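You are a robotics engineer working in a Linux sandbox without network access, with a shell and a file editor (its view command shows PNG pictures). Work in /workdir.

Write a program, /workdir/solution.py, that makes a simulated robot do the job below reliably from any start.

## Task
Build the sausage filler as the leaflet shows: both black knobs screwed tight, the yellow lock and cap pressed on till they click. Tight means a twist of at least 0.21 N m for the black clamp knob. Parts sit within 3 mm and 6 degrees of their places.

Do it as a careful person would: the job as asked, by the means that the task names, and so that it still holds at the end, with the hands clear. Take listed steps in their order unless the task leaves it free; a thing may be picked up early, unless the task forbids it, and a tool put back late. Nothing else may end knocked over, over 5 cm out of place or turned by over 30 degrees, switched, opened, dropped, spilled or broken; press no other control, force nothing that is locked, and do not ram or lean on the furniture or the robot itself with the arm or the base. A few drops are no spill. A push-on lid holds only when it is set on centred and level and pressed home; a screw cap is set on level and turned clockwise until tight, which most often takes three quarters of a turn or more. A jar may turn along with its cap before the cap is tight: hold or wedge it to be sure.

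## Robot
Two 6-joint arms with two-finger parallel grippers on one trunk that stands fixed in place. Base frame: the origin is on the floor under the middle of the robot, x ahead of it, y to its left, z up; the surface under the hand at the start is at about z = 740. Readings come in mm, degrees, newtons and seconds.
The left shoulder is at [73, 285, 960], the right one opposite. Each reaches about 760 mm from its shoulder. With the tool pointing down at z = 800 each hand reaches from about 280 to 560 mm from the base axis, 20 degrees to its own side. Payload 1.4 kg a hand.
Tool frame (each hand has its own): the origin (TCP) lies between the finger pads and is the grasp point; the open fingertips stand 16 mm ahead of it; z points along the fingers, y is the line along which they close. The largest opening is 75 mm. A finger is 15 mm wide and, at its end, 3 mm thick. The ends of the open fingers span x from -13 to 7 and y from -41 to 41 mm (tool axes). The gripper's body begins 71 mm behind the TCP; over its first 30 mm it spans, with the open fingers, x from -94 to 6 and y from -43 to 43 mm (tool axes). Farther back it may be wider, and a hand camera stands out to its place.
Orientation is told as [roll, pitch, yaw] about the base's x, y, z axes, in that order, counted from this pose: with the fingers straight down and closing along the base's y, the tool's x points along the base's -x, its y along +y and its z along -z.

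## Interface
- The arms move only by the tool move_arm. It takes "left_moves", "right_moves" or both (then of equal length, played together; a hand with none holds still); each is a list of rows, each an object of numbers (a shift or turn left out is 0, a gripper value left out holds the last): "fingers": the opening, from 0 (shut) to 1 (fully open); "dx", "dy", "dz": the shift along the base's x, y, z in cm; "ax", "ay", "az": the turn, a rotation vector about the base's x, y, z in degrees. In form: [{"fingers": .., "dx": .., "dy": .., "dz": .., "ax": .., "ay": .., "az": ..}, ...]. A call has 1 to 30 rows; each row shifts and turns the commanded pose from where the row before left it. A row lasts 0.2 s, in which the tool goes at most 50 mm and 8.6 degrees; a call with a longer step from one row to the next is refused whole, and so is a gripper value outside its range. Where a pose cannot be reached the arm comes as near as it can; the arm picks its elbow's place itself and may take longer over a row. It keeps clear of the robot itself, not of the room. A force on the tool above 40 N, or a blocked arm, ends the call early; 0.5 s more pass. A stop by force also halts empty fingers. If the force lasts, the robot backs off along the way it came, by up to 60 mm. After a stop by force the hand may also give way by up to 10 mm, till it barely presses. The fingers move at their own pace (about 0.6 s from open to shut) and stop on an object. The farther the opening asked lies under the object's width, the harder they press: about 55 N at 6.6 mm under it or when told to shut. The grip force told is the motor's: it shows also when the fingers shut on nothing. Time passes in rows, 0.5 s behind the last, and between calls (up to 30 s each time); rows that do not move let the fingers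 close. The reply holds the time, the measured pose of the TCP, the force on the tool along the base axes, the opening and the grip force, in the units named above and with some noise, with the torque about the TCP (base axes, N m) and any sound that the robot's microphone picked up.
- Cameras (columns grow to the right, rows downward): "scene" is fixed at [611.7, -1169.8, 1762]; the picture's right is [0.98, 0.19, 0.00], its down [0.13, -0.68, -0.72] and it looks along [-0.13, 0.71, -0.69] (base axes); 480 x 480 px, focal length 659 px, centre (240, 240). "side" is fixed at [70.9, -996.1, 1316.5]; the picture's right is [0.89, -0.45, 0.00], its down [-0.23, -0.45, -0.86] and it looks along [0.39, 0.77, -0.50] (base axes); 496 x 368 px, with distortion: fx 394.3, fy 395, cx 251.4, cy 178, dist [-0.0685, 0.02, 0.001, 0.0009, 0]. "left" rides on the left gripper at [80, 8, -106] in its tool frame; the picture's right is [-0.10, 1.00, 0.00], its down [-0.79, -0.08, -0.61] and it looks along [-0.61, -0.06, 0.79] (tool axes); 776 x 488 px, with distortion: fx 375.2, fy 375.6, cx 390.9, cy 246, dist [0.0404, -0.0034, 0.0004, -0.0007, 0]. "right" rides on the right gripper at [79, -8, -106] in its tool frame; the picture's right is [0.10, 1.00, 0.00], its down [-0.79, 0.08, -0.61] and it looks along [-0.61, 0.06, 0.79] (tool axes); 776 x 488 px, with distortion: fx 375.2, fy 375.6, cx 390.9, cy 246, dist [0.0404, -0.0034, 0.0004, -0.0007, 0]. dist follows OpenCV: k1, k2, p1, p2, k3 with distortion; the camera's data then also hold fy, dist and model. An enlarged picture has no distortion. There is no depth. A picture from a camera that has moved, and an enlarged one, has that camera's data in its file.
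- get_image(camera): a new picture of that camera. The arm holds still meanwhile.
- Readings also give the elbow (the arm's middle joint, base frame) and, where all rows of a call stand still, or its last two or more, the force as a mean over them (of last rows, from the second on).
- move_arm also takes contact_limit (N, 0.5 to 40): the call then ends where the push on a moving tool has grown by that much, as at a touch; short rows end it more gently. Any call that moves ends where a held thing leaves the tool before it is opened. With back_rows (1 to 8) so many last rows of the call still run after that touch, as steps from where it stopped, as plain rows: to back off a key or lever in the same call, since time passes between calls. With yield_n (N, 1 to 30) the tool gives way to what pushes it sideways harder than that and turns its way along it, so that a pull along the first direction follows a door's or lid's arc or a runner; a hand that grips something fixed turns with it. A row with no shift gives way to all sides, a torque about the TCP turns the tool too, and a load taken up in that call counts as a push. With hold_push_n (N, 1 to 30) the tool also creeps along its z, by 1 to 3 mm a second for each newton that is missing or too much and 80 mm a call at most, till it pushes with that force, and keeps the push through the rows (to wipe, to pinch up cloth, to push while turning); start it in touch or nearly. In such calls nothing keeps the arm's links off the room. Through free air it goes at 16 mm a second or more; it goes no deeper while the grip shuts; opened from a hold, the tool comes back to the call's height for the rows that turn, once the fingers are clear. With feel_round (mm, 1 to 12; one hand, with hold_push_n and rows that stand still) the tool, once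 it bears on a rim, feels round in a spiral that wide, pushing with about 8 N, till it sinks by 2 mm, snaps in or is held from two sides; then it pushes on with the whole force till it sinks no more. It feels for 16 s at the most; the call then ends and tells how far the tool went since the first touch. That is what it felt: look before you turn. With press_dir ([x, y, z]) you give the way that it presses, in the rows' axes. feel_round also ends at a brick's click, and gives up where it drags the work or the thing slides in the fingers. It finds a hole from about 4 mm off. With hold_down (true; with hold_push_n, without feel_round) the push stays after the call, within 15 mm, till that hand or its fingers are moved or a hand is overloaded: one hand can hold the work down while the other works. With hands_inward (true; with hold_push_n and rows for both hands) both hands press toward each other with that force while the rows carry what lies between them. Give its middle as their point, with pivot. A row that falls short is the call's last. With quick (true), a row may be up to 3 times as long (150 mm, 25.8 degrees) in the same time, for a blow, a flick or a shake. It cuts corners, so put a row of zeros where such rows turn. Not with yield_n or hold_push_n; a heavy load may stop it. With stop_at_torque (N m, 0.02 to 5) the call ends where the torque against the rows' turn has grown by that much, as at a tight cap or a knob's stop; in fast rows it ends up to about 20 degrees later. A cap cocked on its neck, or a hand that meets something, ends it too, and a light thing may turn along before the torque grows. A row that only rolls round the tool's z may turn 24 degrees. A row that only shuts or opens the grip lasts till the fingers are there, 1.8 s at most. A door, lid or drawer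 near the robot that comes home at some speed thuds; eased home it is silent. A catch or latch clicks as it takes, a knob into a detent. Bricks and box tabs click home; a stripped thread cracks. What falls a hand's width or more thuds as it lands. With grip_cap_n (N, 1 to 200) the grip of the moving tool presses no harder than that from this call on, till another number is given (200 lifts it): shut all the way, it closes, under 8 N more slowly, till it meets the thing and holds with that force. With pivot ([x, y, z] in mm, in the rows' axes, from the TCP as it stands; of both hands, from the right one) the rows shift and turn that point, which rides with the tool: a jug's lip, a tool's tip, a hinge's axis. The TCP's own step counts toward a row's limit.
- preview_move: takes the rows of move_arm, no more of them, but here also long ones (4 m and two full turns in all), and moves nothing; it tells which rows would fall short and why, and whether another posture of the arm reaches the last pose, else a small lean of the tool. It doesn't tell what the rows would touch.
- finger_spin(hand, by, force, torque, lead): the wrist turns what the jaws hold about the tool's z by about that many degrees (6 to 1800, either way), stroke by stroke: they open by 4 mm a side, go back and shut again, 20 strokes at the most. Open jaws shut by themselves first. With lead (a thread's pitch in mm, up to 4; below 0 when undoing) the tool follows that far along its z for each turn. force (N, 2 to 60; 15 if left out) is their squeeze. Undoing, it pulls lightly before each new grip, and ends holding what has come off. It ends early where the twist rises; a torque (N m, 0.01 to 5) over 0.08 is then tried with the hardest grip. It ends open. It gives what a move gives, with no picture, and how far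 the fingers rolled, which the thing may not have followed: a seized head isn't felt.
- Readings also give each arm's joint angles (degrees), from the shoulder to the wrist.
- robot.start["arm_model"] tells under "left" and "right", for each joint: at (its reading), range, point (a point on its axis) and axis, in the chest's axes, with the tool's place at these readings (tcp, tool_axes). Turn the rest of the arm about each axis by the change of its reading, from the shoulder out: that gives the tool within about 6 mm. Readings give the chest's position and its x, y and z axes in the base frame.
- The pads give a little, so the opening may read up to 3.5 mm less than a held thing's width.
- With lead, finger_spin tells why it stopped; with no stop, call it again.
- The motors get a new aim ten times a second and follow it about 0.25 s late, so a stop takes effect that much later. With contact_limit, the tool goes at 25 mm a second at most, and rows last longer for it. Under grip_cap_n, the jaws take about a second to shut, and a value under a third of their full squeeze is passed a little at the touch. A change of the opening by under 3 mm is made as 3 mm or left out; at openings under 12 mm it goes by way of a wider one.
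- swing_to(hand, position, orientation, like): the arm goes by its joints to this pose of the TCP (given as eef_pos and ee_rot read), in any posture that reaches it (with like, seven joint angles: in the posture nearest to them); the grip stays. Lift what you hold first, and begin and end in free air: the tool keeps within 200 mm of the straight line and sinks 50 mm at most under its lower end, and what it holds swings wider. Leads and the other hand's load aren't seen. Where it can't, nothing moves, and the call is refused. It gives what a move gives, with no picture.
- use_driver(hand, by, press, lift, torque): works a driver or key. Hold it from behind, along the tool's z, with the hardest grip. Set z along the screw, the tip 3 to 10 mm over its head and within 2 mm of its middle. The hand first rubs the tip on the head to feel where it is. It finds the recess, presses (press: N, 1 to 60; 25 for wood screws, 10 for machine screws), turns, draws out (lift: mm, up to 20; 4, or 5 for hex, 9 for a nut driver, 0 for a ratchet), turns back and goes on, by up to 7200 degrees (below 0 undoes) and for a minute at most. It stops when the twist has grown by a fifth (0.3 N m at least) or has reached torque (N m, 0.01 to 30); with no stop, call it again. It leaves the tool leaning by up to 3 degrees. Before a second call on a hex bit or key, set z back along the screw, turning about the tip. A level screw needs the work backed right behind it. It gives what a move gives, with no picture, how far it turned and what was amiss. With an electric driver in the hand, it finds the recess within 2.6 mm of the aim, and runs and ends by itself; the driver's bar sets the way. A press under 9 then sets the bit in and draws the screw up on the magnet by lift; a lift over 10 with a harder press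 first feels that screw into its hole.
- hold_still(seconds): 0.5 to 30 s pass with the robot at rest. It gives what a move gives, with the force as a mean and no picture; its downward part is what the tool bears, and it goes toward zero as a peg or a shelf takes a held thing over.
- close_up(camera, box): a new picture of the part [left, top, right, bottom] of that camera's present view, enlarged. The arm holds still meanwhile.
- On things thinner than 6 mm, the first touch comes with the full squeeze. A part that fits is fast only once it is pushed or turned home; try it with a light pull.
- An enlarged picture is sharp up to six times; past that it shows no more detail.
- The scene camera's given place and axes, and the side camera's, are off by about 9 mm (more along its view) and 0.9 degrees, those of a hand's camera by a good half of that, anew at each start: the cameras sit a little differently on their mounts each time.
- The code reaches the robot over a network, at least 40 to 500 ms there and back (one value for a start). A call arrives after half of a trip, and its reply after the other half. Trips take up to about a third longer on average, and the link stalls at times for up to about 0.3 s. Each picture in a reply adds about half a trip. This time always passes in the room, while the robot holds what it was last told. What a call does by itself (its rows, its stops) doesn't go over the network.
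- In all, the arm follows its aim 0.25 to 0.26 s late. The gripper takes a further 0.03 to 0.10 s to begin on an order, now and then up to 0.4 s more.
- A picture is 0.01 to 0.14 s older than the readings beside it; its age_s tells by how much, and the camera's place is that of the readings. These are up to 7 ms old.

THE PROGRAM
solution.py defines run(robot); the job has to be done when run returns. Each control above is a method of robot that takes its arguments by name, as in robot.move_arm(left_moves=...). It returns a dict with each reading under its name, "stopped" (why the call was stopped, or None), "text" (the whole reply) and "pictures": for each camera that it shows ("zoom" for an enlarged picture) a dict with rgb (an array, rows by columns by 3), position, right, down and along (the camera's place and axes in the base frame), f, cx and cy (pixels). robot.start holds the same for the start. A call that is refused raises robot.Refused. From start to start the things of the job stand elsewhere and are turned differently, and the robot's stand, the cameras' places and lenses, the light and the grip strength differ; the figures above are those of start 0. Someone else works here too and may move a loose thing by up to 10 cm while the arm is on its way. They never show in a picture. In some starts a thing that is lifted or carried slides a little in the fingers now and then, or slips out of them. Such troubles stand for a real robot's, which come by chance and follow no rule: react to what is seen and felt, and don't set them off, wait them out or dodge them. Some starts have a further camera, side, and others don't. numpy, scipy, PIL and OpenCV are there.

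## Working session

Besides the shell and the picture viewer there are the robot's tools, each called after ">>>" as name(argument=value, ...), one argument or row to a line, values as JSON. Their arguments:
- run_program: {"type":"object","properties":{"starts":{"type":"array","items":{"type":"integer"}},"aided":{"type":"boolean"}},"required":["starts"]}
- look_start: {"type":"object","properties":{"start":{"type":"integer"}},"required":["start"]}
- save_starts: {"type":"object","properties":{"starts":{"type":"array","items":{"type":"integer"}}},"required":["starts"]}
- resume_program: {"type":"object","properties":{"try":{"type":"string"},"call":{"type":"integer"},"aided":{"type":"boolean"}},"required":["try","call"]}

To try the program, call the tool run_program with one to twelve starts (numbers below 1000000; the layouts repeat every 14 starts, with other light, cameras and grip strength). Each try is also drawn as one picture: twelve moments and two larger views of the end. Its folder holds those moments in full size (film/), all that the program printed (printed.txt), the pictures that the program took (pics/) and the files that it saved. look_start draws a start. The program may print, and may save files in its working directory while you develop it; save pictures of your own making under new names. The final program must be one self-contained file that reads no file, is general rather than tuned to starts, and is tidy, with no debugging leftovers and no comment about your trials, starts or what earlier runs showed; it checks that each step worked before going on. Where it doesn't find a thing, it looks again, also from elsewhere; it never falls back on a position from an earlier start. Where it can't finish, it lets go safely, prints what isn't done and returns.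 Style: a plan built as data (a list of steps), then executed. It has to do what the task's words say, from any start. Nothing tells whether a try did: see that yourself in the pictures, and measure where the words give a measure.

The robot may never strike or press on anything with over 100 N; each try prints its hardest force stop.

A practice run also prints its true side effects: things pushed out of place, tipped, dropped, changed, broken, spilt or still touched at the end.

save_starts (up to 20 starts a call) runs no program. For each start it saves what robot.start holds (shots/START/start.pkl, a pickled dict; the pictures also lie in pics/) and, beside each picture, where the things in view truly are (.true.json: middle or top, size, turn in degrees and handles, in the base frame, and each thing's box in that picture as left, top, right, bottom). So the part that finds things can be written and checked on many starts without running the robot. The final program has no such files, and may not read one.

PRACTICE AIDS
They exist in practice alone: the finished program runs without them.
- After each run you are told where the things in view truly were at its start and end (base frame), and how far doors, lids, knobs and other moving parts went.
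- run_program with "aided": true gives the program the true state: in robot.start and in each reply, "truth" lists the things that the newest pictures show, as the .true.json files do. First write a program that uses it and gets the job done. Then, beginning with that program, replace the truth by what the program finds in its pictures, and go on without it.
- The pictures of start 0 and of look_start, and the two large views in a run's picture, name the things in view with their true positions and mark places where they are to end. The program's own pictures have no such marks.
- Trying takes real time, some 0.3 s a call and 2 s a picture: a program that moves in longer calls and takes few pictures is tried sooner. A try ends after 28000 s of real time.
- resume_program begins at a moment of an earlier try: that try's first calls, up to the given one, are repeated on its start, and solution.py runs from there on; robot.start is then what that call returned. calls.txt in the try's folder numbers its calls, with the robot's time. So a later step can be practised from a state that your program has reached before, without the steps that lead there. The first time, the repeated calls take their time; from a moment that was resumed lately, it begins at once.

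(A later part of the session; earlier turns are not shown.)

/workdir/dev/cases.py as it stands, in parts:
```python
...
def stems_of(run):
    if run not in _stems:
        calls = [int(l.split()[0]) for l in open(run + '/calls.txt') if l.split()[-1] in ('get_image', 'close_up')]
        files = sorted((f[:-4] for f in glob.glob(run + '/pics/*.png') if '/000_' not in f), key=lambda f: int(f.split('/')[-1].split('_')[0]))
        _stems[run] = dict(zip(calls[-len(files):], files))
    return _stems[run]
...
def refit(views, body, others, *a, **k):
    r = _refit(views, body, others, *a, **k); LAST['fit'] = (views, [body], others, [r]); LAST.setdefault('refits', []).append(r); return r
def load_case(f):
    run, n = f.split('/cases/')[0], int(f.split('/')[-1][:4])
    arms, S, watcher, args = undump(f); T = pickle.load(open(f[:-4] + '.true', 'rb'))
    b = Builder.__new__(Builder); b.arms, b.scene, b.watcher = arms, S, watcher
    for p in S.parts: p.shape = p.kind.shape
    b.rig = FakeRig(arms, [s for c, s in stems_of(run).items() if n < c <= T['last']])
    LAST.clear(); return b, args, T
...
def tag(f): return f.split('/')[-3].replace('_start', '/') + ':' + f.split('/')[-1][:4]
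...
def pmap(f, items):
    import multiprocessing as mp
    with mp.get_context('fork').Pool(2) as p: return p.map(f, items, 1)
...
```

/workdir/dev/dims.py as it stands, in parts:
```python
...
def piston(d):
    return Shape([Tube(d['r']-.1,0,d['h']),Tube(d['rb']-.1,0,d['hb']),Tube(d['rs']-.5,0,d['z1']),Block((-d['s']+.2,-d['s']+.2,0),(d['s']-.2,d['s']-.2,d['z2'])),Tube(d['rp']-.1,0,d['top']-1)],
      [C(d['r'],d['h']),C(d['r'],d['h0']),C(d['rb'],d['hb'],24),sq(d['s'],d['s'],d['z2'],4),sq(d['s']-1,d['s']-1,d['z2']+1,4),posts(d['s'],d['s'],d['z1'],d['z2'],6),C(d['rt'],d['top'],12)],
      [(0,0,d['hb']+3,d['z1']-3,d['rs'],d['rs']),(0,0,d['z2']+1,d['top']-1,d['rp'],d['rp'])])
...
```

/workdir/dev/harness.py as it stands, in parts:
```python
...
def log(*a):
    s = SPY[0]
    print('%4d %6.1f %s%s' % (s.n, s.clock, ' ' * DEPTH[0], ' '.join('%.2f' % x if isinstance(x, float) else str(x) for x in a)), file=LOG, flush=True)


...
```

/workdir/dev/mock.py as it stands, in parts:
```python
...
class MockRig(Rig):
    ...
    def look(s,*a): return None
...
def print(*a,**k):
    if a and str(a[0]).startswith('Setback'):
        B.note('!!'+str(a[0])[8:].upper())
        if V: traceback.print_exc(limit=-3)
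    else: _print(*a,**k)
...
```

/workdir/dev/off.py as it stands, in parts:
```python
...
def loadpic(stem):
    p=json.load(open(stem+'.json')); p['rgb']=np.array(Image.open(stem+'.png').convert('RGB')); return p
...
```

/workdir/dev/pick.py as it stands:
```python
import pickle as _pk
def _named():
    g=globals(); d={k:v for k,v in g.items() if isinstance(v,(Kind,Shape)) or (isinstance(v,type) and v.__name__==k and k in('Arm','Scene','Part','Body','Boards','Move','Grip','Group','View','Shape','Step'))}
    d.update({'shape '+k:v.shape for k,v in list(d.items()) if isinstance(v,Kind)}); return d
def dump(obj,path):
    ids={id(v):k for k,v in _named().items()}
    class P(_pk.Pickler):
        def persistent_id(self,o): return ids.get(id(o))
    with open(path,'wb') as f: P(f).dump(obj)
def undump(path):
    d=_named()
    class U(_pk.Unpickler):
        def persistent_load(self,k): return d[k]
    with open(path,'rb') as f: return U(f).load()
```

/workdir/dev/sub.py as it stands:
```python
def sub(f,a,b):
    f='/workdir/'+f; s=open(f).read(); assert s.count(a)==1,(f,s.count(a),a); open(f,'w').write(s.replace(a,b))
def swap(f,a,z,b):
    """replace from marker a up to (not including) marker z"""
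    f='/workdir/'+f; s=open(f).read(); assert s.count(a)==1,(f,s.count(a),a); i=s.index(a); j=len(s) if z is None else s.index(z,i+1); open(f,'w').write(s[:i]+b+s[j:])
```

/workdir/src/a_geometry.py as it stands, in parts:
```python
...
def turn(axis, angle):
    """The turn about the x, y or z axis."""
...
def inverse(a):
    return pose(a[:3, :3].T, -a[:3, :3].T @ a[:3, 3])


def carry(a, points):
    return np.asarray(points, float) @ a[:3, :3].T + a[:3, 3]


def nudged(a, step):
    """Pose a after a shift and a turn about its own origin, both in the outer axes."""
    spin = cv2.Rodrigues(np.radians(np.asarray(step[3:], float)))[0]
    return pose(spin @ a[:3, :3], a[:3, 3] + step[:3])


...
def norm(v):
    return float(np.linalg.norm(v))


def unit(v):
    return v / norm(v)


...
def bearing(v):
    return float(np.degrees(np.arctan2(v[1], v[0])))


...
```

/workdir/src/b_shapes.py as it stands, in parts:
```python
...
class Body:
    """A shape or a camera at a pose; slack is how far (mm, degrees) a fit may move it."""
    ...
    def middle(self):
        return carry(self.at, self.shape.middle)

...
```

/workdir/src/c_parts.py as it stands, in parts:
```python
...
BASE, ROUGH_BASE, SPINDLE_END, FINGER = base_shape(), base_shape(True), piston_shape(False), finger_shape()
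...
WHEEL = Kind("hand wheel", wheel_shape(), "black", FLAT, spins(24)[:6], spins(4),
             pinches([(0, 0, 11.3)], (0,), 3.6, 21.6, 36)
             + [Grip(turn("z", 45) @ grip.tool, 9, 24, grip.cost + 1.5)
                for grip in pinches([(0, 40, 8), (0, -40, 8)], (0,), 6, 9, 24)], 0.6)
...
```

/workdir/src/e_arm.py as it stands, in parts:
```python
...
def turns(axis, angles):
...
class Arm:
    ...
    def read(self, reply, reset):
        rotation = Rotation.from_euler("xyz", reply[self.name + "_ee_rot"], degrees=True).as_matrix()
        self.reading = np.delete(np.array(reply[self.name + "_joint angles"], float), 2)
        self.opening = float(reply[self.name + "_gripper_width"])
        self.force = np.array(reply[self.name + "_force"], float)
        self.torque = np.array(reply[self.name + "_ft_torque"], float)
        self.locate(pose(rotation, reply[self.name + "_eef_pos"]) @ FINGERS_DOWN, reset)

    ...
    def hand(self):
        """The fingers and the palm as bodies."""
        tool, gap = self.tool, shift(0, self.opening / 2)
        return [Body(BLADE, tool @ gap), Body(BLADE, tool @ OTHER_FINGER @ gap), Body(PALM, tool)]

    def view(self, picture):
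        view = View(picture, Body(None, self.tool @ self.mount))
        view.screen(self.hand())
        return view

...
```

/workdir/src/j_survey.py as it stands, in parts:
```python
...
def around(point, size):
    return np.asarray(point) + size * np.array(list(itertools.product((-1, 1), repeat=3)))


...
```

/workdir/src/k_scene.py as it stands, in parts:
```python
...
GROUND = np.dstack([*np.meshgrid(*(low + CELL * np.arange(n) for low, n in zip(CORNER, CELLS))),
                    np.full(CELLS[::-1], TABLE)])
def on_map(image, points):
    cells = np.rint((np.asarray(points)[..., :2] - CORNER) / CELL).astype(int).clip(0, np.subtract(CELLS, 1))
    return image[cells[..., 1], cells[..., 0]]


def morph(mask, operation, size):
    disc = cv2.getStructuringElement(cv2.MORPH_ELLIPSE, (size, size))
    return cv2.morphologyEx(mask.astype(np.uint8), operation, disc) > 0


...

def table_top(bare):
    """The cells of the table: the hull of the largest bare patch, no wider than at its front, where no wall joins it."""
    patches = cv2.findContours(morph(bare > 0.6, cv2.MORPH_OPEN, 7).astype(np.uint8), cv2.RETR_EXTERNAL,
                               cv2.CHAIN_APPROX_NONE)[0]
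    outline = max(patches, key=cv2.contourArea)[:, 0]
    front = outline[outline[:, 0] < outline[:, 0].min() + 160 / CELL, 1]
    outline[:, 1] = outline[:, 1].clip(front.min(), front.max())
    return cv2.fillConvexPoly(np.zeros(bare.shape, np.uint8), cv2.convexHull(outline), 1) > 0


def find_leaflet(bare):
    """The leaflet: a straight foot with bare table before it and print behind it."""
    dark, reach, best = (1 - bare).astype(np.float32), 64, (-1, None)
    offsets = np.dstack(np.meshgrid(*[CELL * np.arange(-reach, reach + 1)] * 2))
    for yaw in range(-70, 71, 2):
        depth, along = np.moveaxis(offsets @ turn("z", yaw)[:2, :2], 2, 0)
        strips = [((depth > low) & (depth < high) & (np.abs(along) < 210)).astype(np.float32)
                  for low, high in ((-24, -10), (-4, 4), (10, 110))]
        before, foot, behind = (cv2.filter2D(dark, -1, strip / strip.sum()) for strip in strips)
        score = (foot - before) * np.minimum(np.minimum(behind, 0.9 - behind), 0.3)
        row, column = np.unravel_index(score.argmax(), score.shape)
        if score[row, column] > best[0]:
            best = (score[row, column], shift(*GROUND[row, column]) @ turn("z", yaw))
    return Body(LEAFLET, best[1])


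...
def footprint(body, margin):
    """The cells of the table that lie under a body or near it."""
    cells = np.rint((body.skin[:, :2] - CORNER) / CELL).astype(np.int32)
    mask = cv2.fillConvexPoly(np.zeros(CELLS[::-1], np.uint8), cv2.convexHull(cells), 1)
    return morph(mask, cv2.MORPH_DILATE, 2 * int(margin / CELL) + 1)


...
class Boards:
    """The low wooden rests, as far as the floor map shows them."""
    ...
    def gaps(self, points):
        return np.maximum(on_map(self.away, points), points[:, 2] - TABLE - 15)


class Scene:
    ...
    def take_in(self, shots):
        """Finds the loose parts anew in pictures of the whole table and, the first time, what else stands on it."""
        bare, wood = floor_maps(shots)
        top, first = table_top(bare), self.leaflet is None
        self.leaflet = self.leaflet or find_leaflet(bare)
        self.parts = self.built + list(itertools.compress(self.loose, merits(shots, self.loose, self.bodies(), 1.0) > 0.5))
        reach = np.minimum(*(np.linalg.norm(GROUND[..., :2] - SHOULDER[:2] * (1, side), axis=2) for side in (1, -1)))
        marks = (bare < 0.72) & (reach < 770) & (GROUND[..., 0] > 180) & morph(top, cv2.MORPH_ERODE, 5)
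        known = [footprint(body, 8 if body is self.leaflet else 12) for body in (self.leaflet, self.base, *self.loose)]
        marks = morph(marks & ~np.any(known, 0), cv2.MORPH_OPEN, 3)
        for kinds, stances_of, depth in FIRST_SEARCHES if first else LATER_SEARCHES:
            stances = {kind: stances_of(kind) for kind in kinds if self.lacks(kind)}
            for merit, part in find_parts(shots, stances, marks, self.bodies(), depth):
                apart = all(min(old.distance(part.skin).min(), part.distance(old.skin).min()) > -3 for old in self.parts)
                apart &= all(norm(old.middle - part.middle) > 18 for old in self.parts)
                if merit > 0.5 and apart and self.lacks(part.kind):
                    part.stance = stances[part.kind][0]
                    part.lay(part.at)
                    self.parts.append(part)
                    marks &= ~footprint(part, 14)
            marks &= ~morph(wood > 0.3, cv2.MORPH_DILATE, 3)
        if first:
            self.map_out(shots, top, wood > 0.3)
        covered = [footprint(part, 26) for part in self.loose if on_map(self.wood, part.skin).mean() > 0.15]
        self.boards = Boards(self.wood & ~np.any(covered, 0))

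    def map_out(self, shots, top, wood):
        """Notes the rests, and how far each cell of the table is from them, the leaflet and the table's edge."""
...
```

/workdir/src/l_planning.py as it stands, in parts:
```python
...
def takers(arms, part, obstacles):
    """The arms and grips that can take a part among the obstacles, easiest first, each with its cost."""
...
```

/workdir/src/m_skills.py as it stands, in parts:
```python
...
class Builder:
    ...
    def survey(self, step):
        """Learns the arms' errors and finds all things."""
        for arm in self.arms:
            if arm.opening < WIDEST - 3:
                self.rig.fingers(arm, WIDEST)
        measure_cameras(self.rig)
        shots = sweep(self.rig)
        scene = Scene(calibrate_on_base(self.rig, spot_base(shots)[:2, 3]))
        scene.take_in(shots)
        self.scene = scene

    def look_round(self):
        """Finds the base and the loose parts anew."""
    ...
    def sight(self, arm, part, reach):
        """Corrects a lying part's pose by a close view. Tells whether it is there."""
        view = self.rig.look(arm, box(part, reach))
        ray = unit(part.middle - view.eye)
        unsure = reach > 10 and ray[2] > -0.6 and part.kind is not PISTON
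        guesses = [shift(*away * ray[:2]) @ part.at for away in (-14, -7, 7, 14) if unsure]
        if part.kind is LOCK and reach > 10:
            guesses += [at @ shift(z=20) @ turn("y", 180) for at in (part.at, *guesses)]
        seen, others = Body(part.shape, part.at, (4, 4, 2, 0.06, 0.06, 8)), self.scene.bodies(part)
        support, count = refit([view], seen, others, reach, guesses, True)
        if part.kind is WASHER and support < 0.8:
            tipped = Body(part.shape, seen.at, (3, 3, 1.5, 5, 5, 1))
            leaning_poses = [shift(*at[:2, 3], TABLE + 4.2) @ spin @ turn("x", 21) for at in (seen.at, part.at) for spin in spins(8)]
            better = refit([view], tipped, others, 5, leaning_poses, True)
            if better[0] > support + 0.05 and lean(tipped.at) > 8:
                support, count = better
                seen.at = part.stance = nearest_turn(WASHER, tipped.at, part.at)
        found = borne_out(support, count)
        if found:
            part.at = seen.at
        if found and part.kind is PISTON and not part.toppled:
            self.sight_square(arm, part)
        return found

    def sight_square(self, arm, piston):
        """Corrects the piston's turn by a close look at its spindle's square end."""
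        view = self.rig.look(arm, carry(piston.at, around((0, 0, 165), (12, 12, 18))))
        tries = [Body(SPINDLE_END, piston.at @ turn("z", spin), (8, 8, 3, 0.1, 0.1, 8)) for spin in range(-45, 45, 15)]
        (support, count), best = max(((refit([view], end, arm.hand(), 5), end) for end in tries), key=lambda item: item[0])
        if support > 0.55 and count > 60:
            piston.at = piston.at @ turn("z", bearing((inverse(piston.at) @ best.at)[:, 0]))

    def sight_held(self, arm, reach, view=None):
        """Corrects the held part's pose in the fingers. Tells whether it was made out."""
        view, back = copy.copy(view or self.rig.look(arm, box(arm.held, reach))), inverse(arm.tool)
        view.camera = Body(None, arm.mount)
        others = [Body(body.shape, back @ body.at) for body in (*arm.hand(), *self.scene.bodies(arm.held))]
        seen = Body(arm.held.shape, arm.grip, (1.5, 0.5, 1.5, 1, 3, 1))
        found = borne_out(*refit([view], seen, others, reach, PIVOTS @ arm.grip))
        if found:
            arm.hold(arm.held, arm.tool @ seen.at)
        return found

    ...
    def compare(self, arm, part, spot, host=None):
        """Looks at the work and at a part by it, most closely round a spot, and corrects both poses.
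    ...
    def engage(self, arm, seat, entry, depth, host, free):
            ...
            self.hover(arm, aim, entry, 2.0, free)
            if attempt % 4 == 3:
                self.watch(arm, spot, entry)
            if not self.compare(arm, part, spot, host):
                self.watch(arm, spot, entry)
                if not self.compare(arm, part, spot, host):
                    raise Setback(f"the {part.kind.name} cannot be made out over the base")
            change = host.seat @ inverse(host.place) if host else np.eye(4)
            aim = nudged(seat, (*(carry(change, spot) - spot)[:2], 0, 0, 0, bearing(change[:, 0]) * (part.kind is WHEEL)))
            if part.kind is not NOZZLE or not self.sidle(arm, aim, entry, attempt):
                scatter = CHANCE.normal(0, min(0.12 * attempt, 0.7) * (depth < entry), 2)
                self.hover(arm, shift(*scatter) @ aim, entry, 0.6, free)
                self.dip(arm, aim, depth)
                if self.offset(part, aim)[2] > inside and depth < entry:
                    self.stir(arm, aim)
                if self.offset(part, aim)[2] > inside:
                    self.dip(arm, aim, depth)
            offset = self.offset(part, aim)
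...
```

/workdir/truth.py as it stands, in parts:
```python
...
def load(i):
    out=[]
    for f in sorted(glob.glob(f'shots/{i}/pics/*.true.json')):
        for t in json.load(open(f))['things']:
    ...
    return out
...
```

```bash
cd /workdir; cat src/e_arm.py src/i_rig.py
```

```text
# ---------------------------------------------------------------- the arms

SHOULDER = np.array([60.0, 300.0, 960.0])
REACH_OUT, UPPER_ARM, FOREARM, WRIST, ELBOW_BEND = 20.0, 264.0, 252.2, 74.1, 13.76
TOOL = np.array([44.0, 0.0, 166.2])
LOWEST = np.array([-148.0, -88.0, 2.0, -88.0, 2.0, -118.0])
HIGHEST = np.array([173.0, 118.0, 175.0, 88.0, 178.0, 118.0])
PLAY = np.array([0.3, 0.5, 0.5, 0.5, 0.58, 0.58])
USUAL_LAG = np.c_[PLAY, np.tile((0.055, -0.02, 0), (6, 1))]
NUDGES = np.vstack([np.zeros(6), 0.01 * np.eye(6)])
STIFFNESS = np.array([40.0, 45.0, 55.0, 10.0, 10.0, 9.0])
BACKLASH = np.array([0.16, 0.07, 0.02, 0.02, 0.05, 0.06])
OTHER_FINGER = np.diag([1.0, -1.0, 1.0, 1.0])
WIDEST = 75.0


def turns(axis, angles):
    i, j = ((1, 2), (2, 0), (0, 1))[axis]
    angles = np.radians(angles)
    out = np.zeros(np.shape(angles) + (3, 3))
    out[..., axis, axis] = 1
    out[..., i, i] = out[..., j, j] = np.cos(angles)
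    out[..., j, i] = np.sin(angles)
    out[..., i, j] = -out[..., j, i]
    return out


def chain(side, joints):
    """The tool's poses, and the places of the shoulder, the elbow, the two wrist joints and the wrist's motor."""
    q = np.moveaxis(np.asarray(joints, float), -1, 0)
    swing = turns(2, -side * q[0])
    shoulder = SHOULDER * (1, side, 1) + REACH_OUT * swing[..., 0]
    elbow = shoulder + UPPER_ARM * (swing @ turns(1, q[1]))[..., 2]
    wrist = elbow + FOREARM * (swing @ turns(1, q[1] + q[2] - ELBOW_BEND))[..., 2]
    pitch = swing @ turns(1, q[1] + q[2] + q[3])
    knuckle = wrist + WRIST * pitch[..., 2]
    tool = np.zeros(q.shape[1:] + (4, 4))
    tool[..., :3, :3] = pitch @ turns(0, side * (90 - q[4])) @ turns(2, -side * q[5])
    tool[..., :3, 3] = knuckle + tool[..., :3, :3] @ TOOL
    tool[..., 3, 3] = 1
    return tool, np.stack([shoulder, elbow, wrist, knuckle, knuckle - 58 * pitch[..., 0]], -2)


def solve(side, tools):
    """The joint angles that give the tool's poses; NaN where they are out of reach."""
    tools = np.asarray(tools, float)
    knuckle = tools[..., :3, 3] - tools[..., :3, :3] @ TOOL - SHOULDER * (1, side, 1)
    swing = np.degrees(np.arctan2(knuckle[..., 1], knuckle[..., 0]))
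    rest = turns(2, -swing) @ tools[..., :3, :3]
    pitch = np.degrees(np.arctan2(rest[..., 0, 2], rest[..., 2, 2])) % 360
    rest = turns(1, -pitch) @ rest
    sway = np.degrees(np.arctan2(-rest[..., 1, 2], rest[..., 2, 2]))
    spin = np.degrees(np.arctan2(-rest[..., 0, 1], rest[..., 0, 0]))
    out = np.hypot(knuckle[..., 0], knuckle[..., 1]) - REACH_OUT - WRIST * np.sin(np.radians(pitch))
    up = knuckle[..., 2] - WRIST * np.cos(np.radians(pitch))
    cosine = (out ** 2 + up ** 2 - UPPER_ARM ** 2 - FOREARM ** 2) / (2 * UPPER_ARM * FOREARM)
    bend = np.arccos(np.where(np.abs(cosine) <= 1, cosine, np.nan))
    lift = np.degrees(np.arctan2(out, up) - np.arctan2(FOREARM * np.sin(bend), UPPER_ARM + FOREARM * np.cos(bend)))
    elbow = np.degrees(bend) + ELBOW_BEND
    return np.stack([-side * swing, lift, elbow, pitch - lift - elbow, 90 - side * sway, -side * spin], -1)


def headroom(joints):
    """How many degrees the joints keep from their limits and from a stretched elbow."""
    lowest = np.maximum(LOWEST, (-80, -88, ELBOW_BEND + 8, -88, 12, -118))
    highest = np.minimum(HIGHEST, (100, 118, 175, 88, 168, 118))
    return np.nan_to_num(np.minimum(joints - lowest, highest - joints).min(-1), nan=-90)


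def hand_points():
    """Points of one finger, its pad on y = 0, and of the rest of the hand, in the tool's axes."""
    finger = [(x, y, z) for z in spaced(-62, 16)
              for x in spaced(np.interp(z, (-52, -41, 16), (-96, -59, -5)), 6.5, 8)
              for y in (0, np.interp(z, (-54, -11, 15), (25.5, 7.7, 3.1)))]
    return np.array(finger), np.vstack([solid.skin(14) for solid in HOUSING.solids])


FINGER_POINTS, HOUSING_POINTS = hand_points()


def hand_skin(opening):
    finger = FINGER_POINTS + (0, opening / 2, 0)
    return np.vstack([finger, finger * (1, -1, 1), HOUSING_POINTS])


class Arm:
    """What is known of one arm. Its joints' readings are off by the offsets and lag behind their aim."""

    def __init__(self, name, start):
        self.name, self.side = name, 1 if name == "left" else -1
        self.shoulder = SHOULDER * (1, self.side, 1)
        self.offsets, self.root = np.zeros(6), np.eye(4)
        self.lag, self.doubt = USUAL_LAG.copy(), np.tile(np.diag([0.15, 0.025, 0.025, 0.15]) ** 2, (6, 1, 1))
        self.held = self.grip = self.aim = self.push = None
        self.read(start, True)
        picture = start["pictures"][name]
        self.mount = self.seen_mount = self.told_mount = inverse(chain(self.side, self.reading)[0]) @ camera_pose(picture)
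        self.lens = picture["f"], np.array([picture["cx"], picture["cy"]]), np.array(picture["rgb"].shape[1::-1], float)

    def read(self, reply, reset):
        rotation = Rotation.from_euler("xyz", reply[self.name + "_ee_rot"], degrees=True).as_matrix()
        self.reading = np.delete(np.array(reply[self.name + "_joint angles"], float), 2)
        self.opening = float(reply[self.name + "_gripper_width"])
        self.force = np.array(reply[self.name + "_force"], float)
        self.torque = np.array(reply[self.name + "_ft_torque"], float)
        self.locate(pose(rotation, reply[self.name + "_eef_pos"]) @ FINGERS_DOWN, reset)

    def locate(self, told_tool, reset=False):
        reading = solve(self.side, told_tool)
        if np.isfinite(reading).all():
            self.reading = reading
        if reset:
            self.aim, self.push, self.astray = self.reading.copy(), np.zeros(6), True
        self.sensed = self.reading + BACKLASH * np.clip((self.reading - self.aim + self.push) / (0.8 * PLAY), -1, 1)
        if self.held is not None:
            self.held.at = self.tool @ self.grip

    def hold(self, part, at):
        """Takes the part to be in the fingers at that pose, turned about a round part's axis as before."""
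        if part.kind.symmetry is ROUND:
            at = at @ turn("z", bearing((inverse(at) @ part.at)[:, 0]))
        self.held, self.grip, part.at = part, inverse(self.tool) @ at, at

    @property
    def joints(self):
        return self.sensed + self.offsets

    @property
    def tool(self):
        return self.tools(self.joints)

    def tools(self, joints):
        return self.root @ chain(self.side, joints)[0]

    def solve(self, tools):
        return solve(self.side, inverse(self.root) @ tools)

    def reach(self, tools):
        """The joint angles for poses that the tool has to take."""
        joints = self.solve(tools)
        if headroom(joints).min() < -1.5:
            raise Setback(f"the {self.name} hand cannot reach there")
        return joints

    def posture(self, swing, radius, tilt, twist=0.0, height=990.0):
        """The joints for a hand in the arm's own plane, turned about its axis by the twist."""
        spot = self.shoulder * (1, 1, 0) + carry(turn("z", swing), (radius, 0, height))
        return solve(self.side, hand_at(spot, swing, tilt) @ turn("z", -twist))

    def hand(self):
        """The fingers and the palm as bodies."""
        tool, gap = self.tool, shift(0, self.opening / 2)
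        return [Body(BLADE, tool @ gap), Body(BLADE, tool @ OTHER_FINGER @ gap), Body(PALM, tool)]

    def view(self, picture):
        view = View(picture, Body(None, self.tool @ self.mount))
        view.screen(self.hand())
        return view

    def rates(self, joints, point):
        """How a point given in the tool's axes moves with each joint, in mm a degree."""
        moved = self.tools(joints[..., None, :] + NUDGES)
        places = moved[..., :3, :3] @ point + moved[..., :3, 3]
        return (places[..., 1:, :] - places[..., :1, :]) / 0.01

    def give(self, joints, force, point=(0, 0, 0)):
        """How far the aim must lie beyond the joints for the tool to push with that force."""
        torques = (self.rates(joints, np.array(point, float)) @ np.asarray(force, float)[..., None])[..., 0]
        return torques * np.degrees(1) ** 2 / 1000 / STIFFNESS

    def aims(self, path, force=(0, 0, 0)):
        """The aims that draw the joints along a path in spite of their friction, their load and a force to exert."""
        pushes = self.give(path, force, (0, 0, 0) if self.held is None else self.grip[:3, 3])
        if self.held is not None:
            pushes += self.give(path, self.held.kind.weight * UP, carry(self.grip, self.held.kind.centre))
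        pushes = self.push + np.minimum(np.arange(1, len(path) + 1) / min(len(path), 3), 1)[:, None] * (pushes - self.push)
        moves = np.diff(np.vstack([self.joints, path]), axis=0)
        down, up = ((self.lag_terms(path, way) * self.lag).sum(-1) + way * BACKLASH for way in (-1, 1))
        lead = (self.aim - self.push + self.offsets - self.joints).clip(down[0] - 0.2, up[0] + 0.2)
        done, out = np.zeros(6), []
        for k, move in enumerate(moves):
            done = np.where(done * move < 0, 0, done) + move
            lead = np.where(done > 0.08, up[k], np.where(done < -0.08, down[k], lead))
            out.append(path[k] - self.offsets + lead)
        self.driven, self.push = np.sign(done) * (np.abs(done) > 0.08), pushes[-1]
        return np.array(out) + pushes

    def lag_terms(self, joints, way):
        """What a joint's lag is made of when it is driven that way: friction, friction under load, sag and bias."""
        tools, places = chain(self.side, joints[..., None, :] + NUDGES)
        energy = places[..., 2] @ (0, 9, 9, 3.5, 0) + 10 * (tools[..., 2, :] @ (-44, 0, -110, 1))
        load = (energy[..., :1] - energy[..., 1:]) / 0.01 * np.degrees(1) ** 2 / 1000 / STIFFNESS
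        return np.stack(np.broadcast_arrays(way, way * np.abs(load), load, 1), -1)

    def learn(self):
        """Learns from what the joints that were just driven through free air fell short by."""
        terms = self.lag_terms(self.joints, self.driven)
        usual, bound = (terms * USUAL_LAG).sum(1), 0.55 + 0.05 * np.abs(terms[:, 2])
        short = np.clip(self.aim - self.push - self.reading, usual - bound, usual + bound)
        for k in np.flatnonzero(self.driven):
            spread = self.doubt[k] @ terms[k]
            gain = spread / (terms[k] @ spread + 0.2 ** 2)
            self.lag[k] += gain * (short[k] - terms[k] @ self.lag[k])
            self.doubt[k] += np.diag([0.05, 0, 0, 0.06]) ** 2 - np.outer(gain, spread)

    def rows(self, aims):
        """The rows that lead through these aims, split where a step would be too long."""
        rows, tools = [], chain(self.side, np.vstack([self.aim, aims]))[0]
        for a, b in zip(tools, tools[1:]):
            step = between(a, b) * (0.1, 0.1, 0.1, 1, 1, 1)
            count = int(max(norm(step[:3]) / 4.9, norm(step[3:]) / 8.5)) + 1
            rows += [dict(zip(("dx", "dy", "dz", "ax", "ay", "az"), (step / count).tolist()))] * count
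        return rows


def paced(side, paths, pace):
    """Spreads joint paths of equal length over rows, with a soft start and end; pace is in mm a row."""
    costs = []
    for arm_side, path in zip(side, paths):
        tools = chain(arm_side, path)[0]
        steps = np.array([between(a, b) for a, b in zip(tools, tools[1:])])
        costs += [np.linalg.norm(steps[:, :3], axis=1), 6.5 * np.linalg.norm(steps[:, 3:], axis=1),
                  5.0 * np.abs(np.diff(path, axis=0)).max(1)]
    covered = np.r_[0, np.cumsum(np.max(costs, 0) + 1e-9)]
    count = int(np.ceil(covered[-1] / pace))
    speeds = np.r_[0.35, 0.7, np.ones(count - 2), 0.7, 0.35] if count > 2 else np.ones(max(count, 1))
    marks = np.cumsum(speeds) / speeds.sum() * covered[-1]
    return [np.stack([np.interp(marks, covered, column) for column in path.T], 1) for path in paths]


def joined(*corners):
    """A fine path through joint angles."""
    parts = [np.linspace(a, b, int(np.abs(b - a).max() / 2) + 2)[1:] for a, b in zip(corners, corners[1:])]
    return np.vstack([corners[0], *parts])


# ---------------------------------------------------------------- the robot's controls

class Rig:
    """The robot with both arms, driven by joint paths."""

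    def __init__(self, robot):
        self.robot = robot
        self.arms = [Arm(name, robot.start) for name in ("left", "right")]
        self.clicked = False

    def other(self, arm):
        return self.arms[arm is self.arms[0]]

    def call(self, control, moving, **arguments):
        """Runs a control and takes in its readings. Tells whether it ran to its end."""
        reply = getattr(self.robot, control)(**arguments)
        ended = not reply["stopped"] and not re.search("commanded pose is now|out of reach", reply["text"])
        for arm in self.arms:
            arm.read(reply, arm in moving and not ended)
        self.clicked |= bool(re.search("heard:.*(click|snap)", reply["text"]))
        for arm in moving:
            if arm.held and "left the tool" in reply["text"]:
                raise Setback(f"the {arm.held.kind.name} has slipped from the fingers")
        return ended

    def regain(self, arm):
        """Sets the arm's aim anew: it drifts near the joints' limits, and after a stop it is known only roughly."""
        told = chain(arm.side, arm.aim)[0] @ FINGERS_DOWN
        with contextlib.suppress(self.robot.Refused):
            arm.astray = not self.call("swing_to", [arm], hand=arm.name, position=told[:3, 3].tolist(),
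                                       orientation=Rotation.from_matrix(told[:3, :3]).as_euler("xyz", degrees=True).tolist(),
                                       like=np.insert(arm.aim, 2, 0).tolist())

    def send(self, aims, rest=0, **options):
        """Leads arms through their aims together and lets them rest for some rows."""
        rows = {arm: arm.rows(path) for arm, path in aims.items()}
        count = max(map(len, rows.values())) + rest
        for arm, path in aims.items():
            rows[arm] += [{}] * (count - len(rows[arm]))
            arm.aim = path[-1]
        return all(self.call("move_arm", aims, **{arm.name + "_moves": rows[arm][k:k + 30] for arm in aims}, **options)
                   for k in range(0, count, 30))

    def follow(self, paths, pace=35.0, rest=3, free=True, force=(0, 0, 0), **options):
        """Leads arms along joint paths; free tells that they touch nothing."""
        spread = paced([arm.side for arm in paths], list(paths.values()), pace)
        ended = self.send({arm: arm.aims(path, force) for arm, path in zip(paths, spread)}, rest, **options)
        for arm in paths:
            if free and not arm.astray:
                arm.learn()
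        return ended

    def swing(self, goals, rest=3):
        """Leads arms together straight to these joint angles."""
        return self.follow({arm: np.linspace(arm.joints, goal, 40) for arm, goal in goals.items()}, rest=rest)

    def fingers(self, arm, gap, **options):
        row = {"fingers": float(np.clip(gap / WIDEST, 0, 1))}
        return self.call("move_arm", [arm], **{arm.name + "_moves": [row]}, **options)

    def picture(self, arm, points=None):
        """A picture of the hand's camera, enlarged as far as it still holds these points."""
        zoom = 1.0
        if points is not None:
            local = carry(inverse(arm.tool @ arm.mount), points)
            focal, centre, size = arm.lens
            pixels = (local[:, :2] / np.maximum(local[:, 2:], 20) * focal + centre).clip(0, size)
            zoom = min(5.0, (size / (np.ptp(pixels, axis=0) + 30)).min())
        if zoom < 1.25:
            picture = self.robot.get_image(camera=arm.name)["pictures"][arm.name]
        else:
            half = size / zoom / 2
            middle = ((pixels.min(0) + pixels.max(0)) / 2).clip(half, size - half)
            picture = self.robot.close_up(camera=arm.name, box=np.r_[middle - half, middle + half].tolist())["pictures"]["zoom"]
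        arm.locate(camera_pose(picture) @ inverse(arm.told_mount))
        return picture

    def look(self, arm, points=None):
        picture = self.picture(arm, points)
        return arm.view(picture)
```

```bash
cd /workdir; export OMP_NUM_THREADS=1 OPENBLAS_NUM_THREADS=1; cat dev/sub.py; cat > /tmp/q1.py <<'EOF'
exec(open('/workdir/dev/cases.py').read())
import re
jobs = []
for run in sorted(glob.glob('/workdir/runs/04[678]_start*')):
    L = open(run + '/log.txt').read().split('\n')
    for l in L:
        if ' sight_square ' in l and 'true' in l:
            n = int(l[:4]); true = float(l.split('true')[-1])
            c = [f for f in glob.glob(run + '/cases/*.pkl') if int(f.split('/')[-1][:4]) < n]
            f = max(c, key=lambda f: int(f.split('/')[-1][:4]))
            if f.endswith('compare.pkl') or f.endswith('sight.pkl'): jobs.append((f, n, true))
def one(job):
    f, n, true = job
    b, args, T = load_case(f); arm, part = args[:2]
    if f.endswith('compare.pkl'):
        b.compare(*args)
    else:
        b.sight_square = lambda *a: None
        b.sight(arm, part, args[-1])
    pic = loadpic(stems_of(f.split('/cases/')[0])[n]); view = arm.view(pic)
    return (tag(f), f.endswith('compare.pkl'), true, view, part.at, arm.hand())
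R = pmap(one, jobs)
pickle.dump(R, open('/tmp/sq.pkl', 'wb')); print(len(R))
EOF
time python3 /tmp/q1.py
```

```text
def sub(f,a,b):
    f='/workdir/'+f; s=open(f).read(); assert s.count(a)==1,(f,s.count(a),a); open(f,'w').write(s.replace(a,b))
def swap(f,a,z,b):
    """replace from marker a up to (not including) marker z"""
    f='/workdir/'+f; s=open(f).read(); assert s.count(a)==1,(f,s.count(a),a); i=s.index(a); j=len(s) if z is None else s.index(z,i+1); open(f,'w').write(s[:i]+b+s[j:])
104
real	0m25.299s
user	0m41.136s
sys	0m2.646s
```

```bash
cd /workdir; export OMP_NUM_THREADS=1 OPENBLAS_NUM_THREADS=1; cat > /tmp/q2.py <<'EOF'
exec(open('/workdir/dev/cases.py').read())
R = pickle.load(open('/tmp/sq.pkl', 'rb'))
def one(r):
    tg, seated, true, view, at, hand = r; out = []
    for spin in range(-45, 45, 15):
        end = Body(SPINDLE_END, at @ turn('z', spin), (8, 8, 3, 0.1, 0.1, 8)); m = end.middle.copy()
        s, c = refit([view], end, hand, 5); d = end.middle - m; ray = unit(m - view.eye)
        out.append((s, c, (bearing(end.at[:, 0]) - true + 45) % 90 - 45, norm(d - ray * (d @ ray)), d @ ray))
    out.sort(reverse=True)
    wrong = [o for o in out if abs(o[2]) > 6]; right = [o for o in out if abs(o[2]) <= 6]
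    f = lambda o: '%.2f/%d e%.0f x%.1f r%.1f' % o[0] if o else '-'
    return '%s %d prior %.0f tilt %.0f d %.0f | %s | %s' % (tg, seated, (bearing(at[:, 0]) - true + 45) % 90 - 45, np.degrees(np.arccos(-ray[2])), norm(m - view.eye), f(right), f(wrong))
for l in pmap(one, R): print(l)
EOF
time python3 /tmp/q2.py > /tmp/q2.txt; grep ' 1 prior' /tmp/q2.txt; grep ' 0 prior' /tmp/q2.txt | awk 'NR%3==0'
```

```text
048/57:0451 1 prior -1 tilt 42 d 179 | 0.91/104 e-1 x1.9 r-0.0 | 0.82/107 e8 x1.6 r1.6
048/58:0340 1 prior -2 tilt 52 d 151 | 0.70/103 e-1 x5.0 r-3.0 | 0.75/106 e33 x1.3 r0.0
048/59:0396 1 prior 1 tilt 44 d 184 | 0.93/104 e1 x1.1 r-1.8 | 0.77/107 e-9 x0.9 r0.3
048/60:0509 1 prior 1 tilt 54 d 163 | 0.92/103 e1 x3.0 r0.6 | 0.80/106 e-17 x2.0 r6.4
048/61:0480 1 prior 2 tilt 38 d 186 | 0.90/103 e-0 x1.3 r-1.6 | 0.67/103 e-40 x3.5 r3.4
048/62:0468 1 prior -1 tilt 52 d 164 | 0.88/104 e0 x1.5 r-2.3 | 0.75/105 e17 x7.1 r-15.9
048/63:0442 1 prior 0 tilt 48 d 160 | 0.93/103 e0 x0.5 r1.7 | 0.74/107 e-32 x9.7 r22.4
048/65:0486 1 prior 1 tilt 54 d 183 | 0.85/104 e-1 x2.0 r-2.6 | 0.79/106 e13 x1.2 r1.1
048/66:0444 1 prior 0 tilt 69 d 134 | 0.92/95 e1 x0.2 r3.7 | 0.90/95 e-9 x4.5 r-4.4
048/67:0348 1 prior 1 tilt 39 d 186 | 0.80/103 e0 x2.0 r-0.3 | 0.59/103 e-23 x3.3 r-1.4
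048/68:0455 1 prior 1 tilt 51 d 170 | 0.97/103 e0 x1.5 r-2.4 | 0.74/106 e-23 x3.5 r9.1
048/69:0406 1 prior -1 tilt 49 d 172 | 0.85/103 e-0 x3.1 r-2.5 | 0.71/104 e16 x10.9 r-22.2
046/42:0304 0 prior 0 tilt 57 d 151 | 0.94/104 e-1 x4.1 r-6.7 | -
046/43:0434 0 prior 4 tilt 53 d 170 | 0.96/102 e-1 x3.2 r7.6 | 0.73/104 e39 x11.4 r-24.0
046/44:0260 0 prior -1 tilt 64 d 146 | 0.90/100 e-1 x1.2 r-2.4 | 0.74/100 e-33 x5.3 r-10.4
046/45:0321 0 prior 0 tilt 50 d 172 | 0.94/104 e-0 x2.8 r-5.1 | 0.81/106 e-10 x2.5 r-4.3
046/46:0387 0 prior 0 tilt 63 d 147 | 0.89/100 e-0 x0.8 r-1.4 | 0.76/102 e-24 x4.8 r6.4
046/46:0398 0 prior 5 tilt 72 d 139 | 0.94/96 e-0 x2.1 r3.6 | 0.85/95 e-21 x7.5 r13.1
046/48:0363 0 prior 1 tilt 60 d 143 | 0.91/100 e-0 x3.4 r6.5 | 0.80/100 e-40 x0.2 r0.2
046/50:0381 0 prior -2 tilt 61 d 145 | 0.94/102 e-2 x0.1 r-0.1 | 0.90/102 e-6 x0.4 r-0.1
046/51:0430 0 prior -0 tilt 62 d 161 | 0.92/104 e-1 x0.8 r1.1 | -
046/53:0353 0 prior -2 tilt 46 d 190 | 0.94/103 e-0 x2.6 r-6.0 | 0.70/108 e28 x5.1 r11.0
046/54:0418 0 prior 1 tilt 60 d 154 | 0.94/100 e-1 x0.4 r-0.4 | 0.76/104 e-24 x9.0 r-17.7
046/55:0412 0 prior 31 tilt 59 d 151 | 0.87/98 e0 x2.0 r3.9 | 0.82/102 e25 x5.1 r-9.9
046/55:0423 0 prior 1 tilt 67 d 148 | 0.90/100 e-1 x3.2 r6.6 | 0.81/99 e28 x10.4 r-19.8
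047/42:0065 0 prior 3 tilt 117 d 122 | 0.90/72 e0 x2.3 r-5.0 | 0.58/73 e-10 x2.5 r5.4
047/50:0068 0 prior 2 tilt 105 d 122 | 0.94/78 e-3 x0.6 r0.6 | 0.91/78 e-9 x1.0 r0.5
047/50:0142 0 prior 1 tilt 116 d 124 | 0.86/74 e-0 x1.0 r2.7 | 0.76/72 e-11 x1.9 r4.2
047/53:0064 0 prior 2 tilt 115 d 109 | 0.95/70 e-1 x2.1 r-4.4 | 0.90/69 e-7 x2.0 r-4.5
048/57:0412 0 prior -2 tilt 54 d 153 | 0.92/105 e-1 x1.8 r-3.9 | 0.83/106 e11 x1.5 r-2.5
048/59:0352 0 prior 36 tilt 50 d 174 | 0.97/103 e-0 x2.8 r-5.5 | 0.77/106 e-20 x1.9 r-0.0
048/60:0447 0 prior -1 tilt 63 d 154 | 0.93/102 e0 x1.8 r-4.2 | 0.77/100 e18 x8.7 r17.4
048/61:0204 0 prior 0 tilt 39 d 177 | 0.91/103 e-0 x0.3 r0.2 | 0.64/103 e-25 x0.9 r1.7
048/61:0440 0 prior 1 tilt 45 d 174 | 0.92/103 e0 x2.0 r-4.7 | 0.66/103 e-24 x0.8 r1.7
048/62:0229 0 prior 12 tilt 37 d 184 | 0.90/103 e-0 x3.0 r-0.5 | 0.62/103 e-26 x2.3 r2.1
048/62:0420 0 prior 11 tilt 60 d 161 | 0.91/103 e-0 x1.8 r-9.1 | 0.83/104 e12 x0.6 r-4.3
048/63:0322 0 prior 2 tilt 76 d 119 | 0.95/93 e1 x0.8 r-1.2 | 0.84/91 e-32 x11.8 r18.6
048/63:0384 0 prior 1 tilt 61 d 155 | 0.92/100 e0 x2.1 r-4.2 | 0.82/100 e35 x4.4 r-9.2
048/65:0413 0 prior 13 tilt 57 d 158 | 0.91/104 e-0 x4.7 r10.4 | 0.78/106 e13 x1.7 r-3.3
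048/66:0399 0 prior -1 tilt 91 d 134 | 0.93/86 e-2 x0.8 r-2.2 | 0.89/86 e-6 x1.1 r-2.1
048/68:0395 0 prior 1 tilt 63 d 146 | 0.94/100 e-0 x1.2 r-2.2 | 0.88/102 e-14 x1.7 r2.4
048/69:0356 0 prior 34 tilt 59 d 148 | 0.90/98 e0 x2.3 r4.6 | 0.78/104 e-42 x12.7 r-22.2
real	0m25.381s
user	0m45.581s
sys	0m3.074s
```

```bash
cd /workdir; cat src/a_geometry.py | sed -n 1,102p; python3 - <<'EOF'
exec(open('/workdir/dev/sub.py').read())
swap('src/m_skills.py', '    def sight_square(self', '    def sight_held(', '''    def sight_square(self, arm, piston, trust=0.0):
        """Corrects the piston's turn by a close look at its spindle's square end; each degree of change costs the trust."""
        view = self.rig.look(arm, carry(piston.at, around((0, 0, 165), (12, 12, 18))))
        tries = []
        for spin in range(-45, 45, 15):
            end = Body(SPINDLE_END, piston.at @ turn("z", spin), (8, 8, 3, 0.1, 0.1, 8))
            support, count = refit([view], end, arm.hand(), 5)
            change = bearing((inverse(piston.at) @ end.at)[:, 0])
            if support > 0.55 and count > 60:
                tries.append((support - trust * abs(change), change))
        piston.at = piston.at @ turn("z", max(tries, default=(0, 0))[1])

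''')
sub('src/m_skills.py', '''                self.sight_square(arm, part)
            offset = self.offset(part, seat)
            if sits_well''', '''                self.sight_square(arm, part, 0.003)
            offset = self.offset(part, seat)
            if sits_well''')
sub('src/m_skills.py', '''            aim = nudged(seat, (*(carry(change, spot) - spot)[:2], 0, 0, 0, bearing(change[:, 0]) * (part.kind is WHEEL)))
''', '''            yaw = (bearing(change[:, 0]) + 30 * (attempt // 3) + 45) % 90 - 45
            aim = nudged(seat, (*(carry(change, spot) - spot)[:2], 0, 0, 0, yaw * (part.kind is WHEEL)))
''')
swap('src/k_scene.py', 'def table_top(bare):', 'def find_leaflet', '''def table_top(bare):
    """The cells of the table and of a wall that may join it: the hull of the largest bare patch."""
    patches = cv2.findContours(morph(bare > 0.6, cv2.MORPH_OPEN, 7).astype(np.uint8), cv2.RETR_EXTERNAL,
                               cv2.CHAIN_APPROX_NONE)[0]
    hull = cv2.convexHull(max(patches, key=cv2.contourArea))
    return cv2.fillConvexPoly(np.zeros(bare.shape, np.uint8), hull, 1) > 0


def behind_front(top):
    """Those of the table's cells that lie straight behind its front edge, where no wall joins it."""
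    def front(axes, width):
        cells = GROUND[top] @ axes
        return cells[cells[:, 0] < cells[:, 0].min() + width, 1]

    axes = max(turns(2, np.arange(-70, 71)), key=lambda axes: len(front(axes, 30)))
    along, ends = GROUND @ axes[:, 1], front(axes, 160)
    return top & (along >= ends.min()) & (along <= ends.max())


''')
sub('src/k_scene.py', 'self.map_out(shots, top, wood > 0.3)', 'self.map_out(shots, behind_front(top), wood > 0.3)')
sub('src/k_scene.py', '''        covered = [footprint(part, 26) for part in self.loose if on_map(self.wood, part.skin).mean() > 0.15]
        self.boards = Boards(self.wood & ~np.any(covered, 0))
''', '''
    def map_boards(self, arms):
        """Leaves the boards out where a part lies on one, or leans on one so that it could not be taken otherwise."""
        boards = Boards(self.wood)
        covered = [footprint(part, 26) for part in self.loose if on_map(self.wood, part.skin).mean() > 0.15
                   or boards.gaps(part.skin).min() < 12 and not any(takers(arms, part, [boards]))]
        self.boards = Boards(self.wood & ~np.any(covered, 0))
''')
sub('src/m_skills.py', '''        scene.take_in(shots)
        self.scene = scene
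''', '''        scene.take_in(shots)
        scene.map_boards(self.arms)
        self.scene = scene
''')
sub('src/m_skills.py', '''            scene.take_in(shots)

''', '''            scene.take_in(shots)
            scene.map_boards(self.arms)

''')
EOF
grep -n 'take_in' dev/*.py | head
```

```text
"""Builds the sausage filler of the leaflet with two arms, guided by the hand cameras.

Lengths are in mm and angles in degrees. A pose is a 4 x 4 matrix.
"""
import contextlib
import copy
import functools
import heapq
import itertools
import re
from dataclasses import dataclass, replace

import cv2
import numpy as np
from scipy.optimize import least_squares
from scipy.sparse.csgraph import dijkstra
from scipy.spatial.transform import Rotation

cv2.setNumThreads(1)

TABLE = 740.0
UP = np.array([0.0, 0.0, 1.0])
FINGERS_DOWN = np.diag([-1.0, 1.0, -1.0, 1.0])
CHANCE = np.random.default_rng(0)


class Setback(Exception):
    """Something did not go as meant; the step may be tried again."""


class Stuck(Setback):
    """No way was found to move a part; the hands are empty."""


# ---------------------------------------------------------------- poses

def pose(rotation=None, position=(0, 0, 0)):
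    out = np.eye(4)
    if rotation is not None:
        out[:3, :3] = rotation
    out[:3, 3] = position
    return out


def shift(x=0.0, y=0.0, z=0.0):
    return pose(None, (x, y, z))


def turn(axis, angle):
    """The turn about the x, y or z axis."""
    i, j = {"x": (1, 2), "y": (2, 0), "z": (0, 1)}[axis]
    out = np.eye(4)
    out[i, i] = out[j, j] = np.cos(np.radians(angle))
    out[j, i] = np.sin(np.radians(angle))
    out[i, j] = -out[j, i]
    return out


def inverse(a):
    return pose(a[:3, :3].T, -a[:3, :3].T @ a[:3, 3])


def carry(a, points):
    return np.asarray(points, float) @ a[:3, :3].T + a[:3, 3]


def nudged(a, step):
    """Pose a after a shift and a turn about its own origin, both in the outer axes."""
    spin = cv2.Rodrigues(np.radians(np.asarray(step[3:], float)))[0]
    return pose(spin @ a[:3, :3], a[:3, 3] + step[:3])


def between(a, b):
    """The step that takes pose a to pose b."""
    spin = Rotation.from_matrix(b[:3, :3] @ a[:3, :3].T).as_rotvec(degrees=True)
    return np.r_[b[:3, 3] - a[:3, 3], spin]


def norm(v):
    return float(np.linalg.norm(v))


def unit(v):
    return v / norm(v)


def wrap(angle, period=360.0):
    return (angle + period / 2) % period - period / 2


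def bearing(v):
    return float(np.degrees(np.arctan2(v[1], v[0])))


def lean(a):
    """How far the z axis of a pose is from the vertical."""
    return float(np.degrees(np.arccos(np.clip(a[2, 2], -1, 1))))


def hand_at(position, heading=0.0, tilt=0.0):
    """A tool pose with the camera looking along the heading and the fingers tilted that way."""
    return shift(*position) @ turn("z", heading) @ turn("y", -tilt) @ FINGERS_DOWN
dev/t9.py:5:    S=Scene(base); S.take_in(shots)
```

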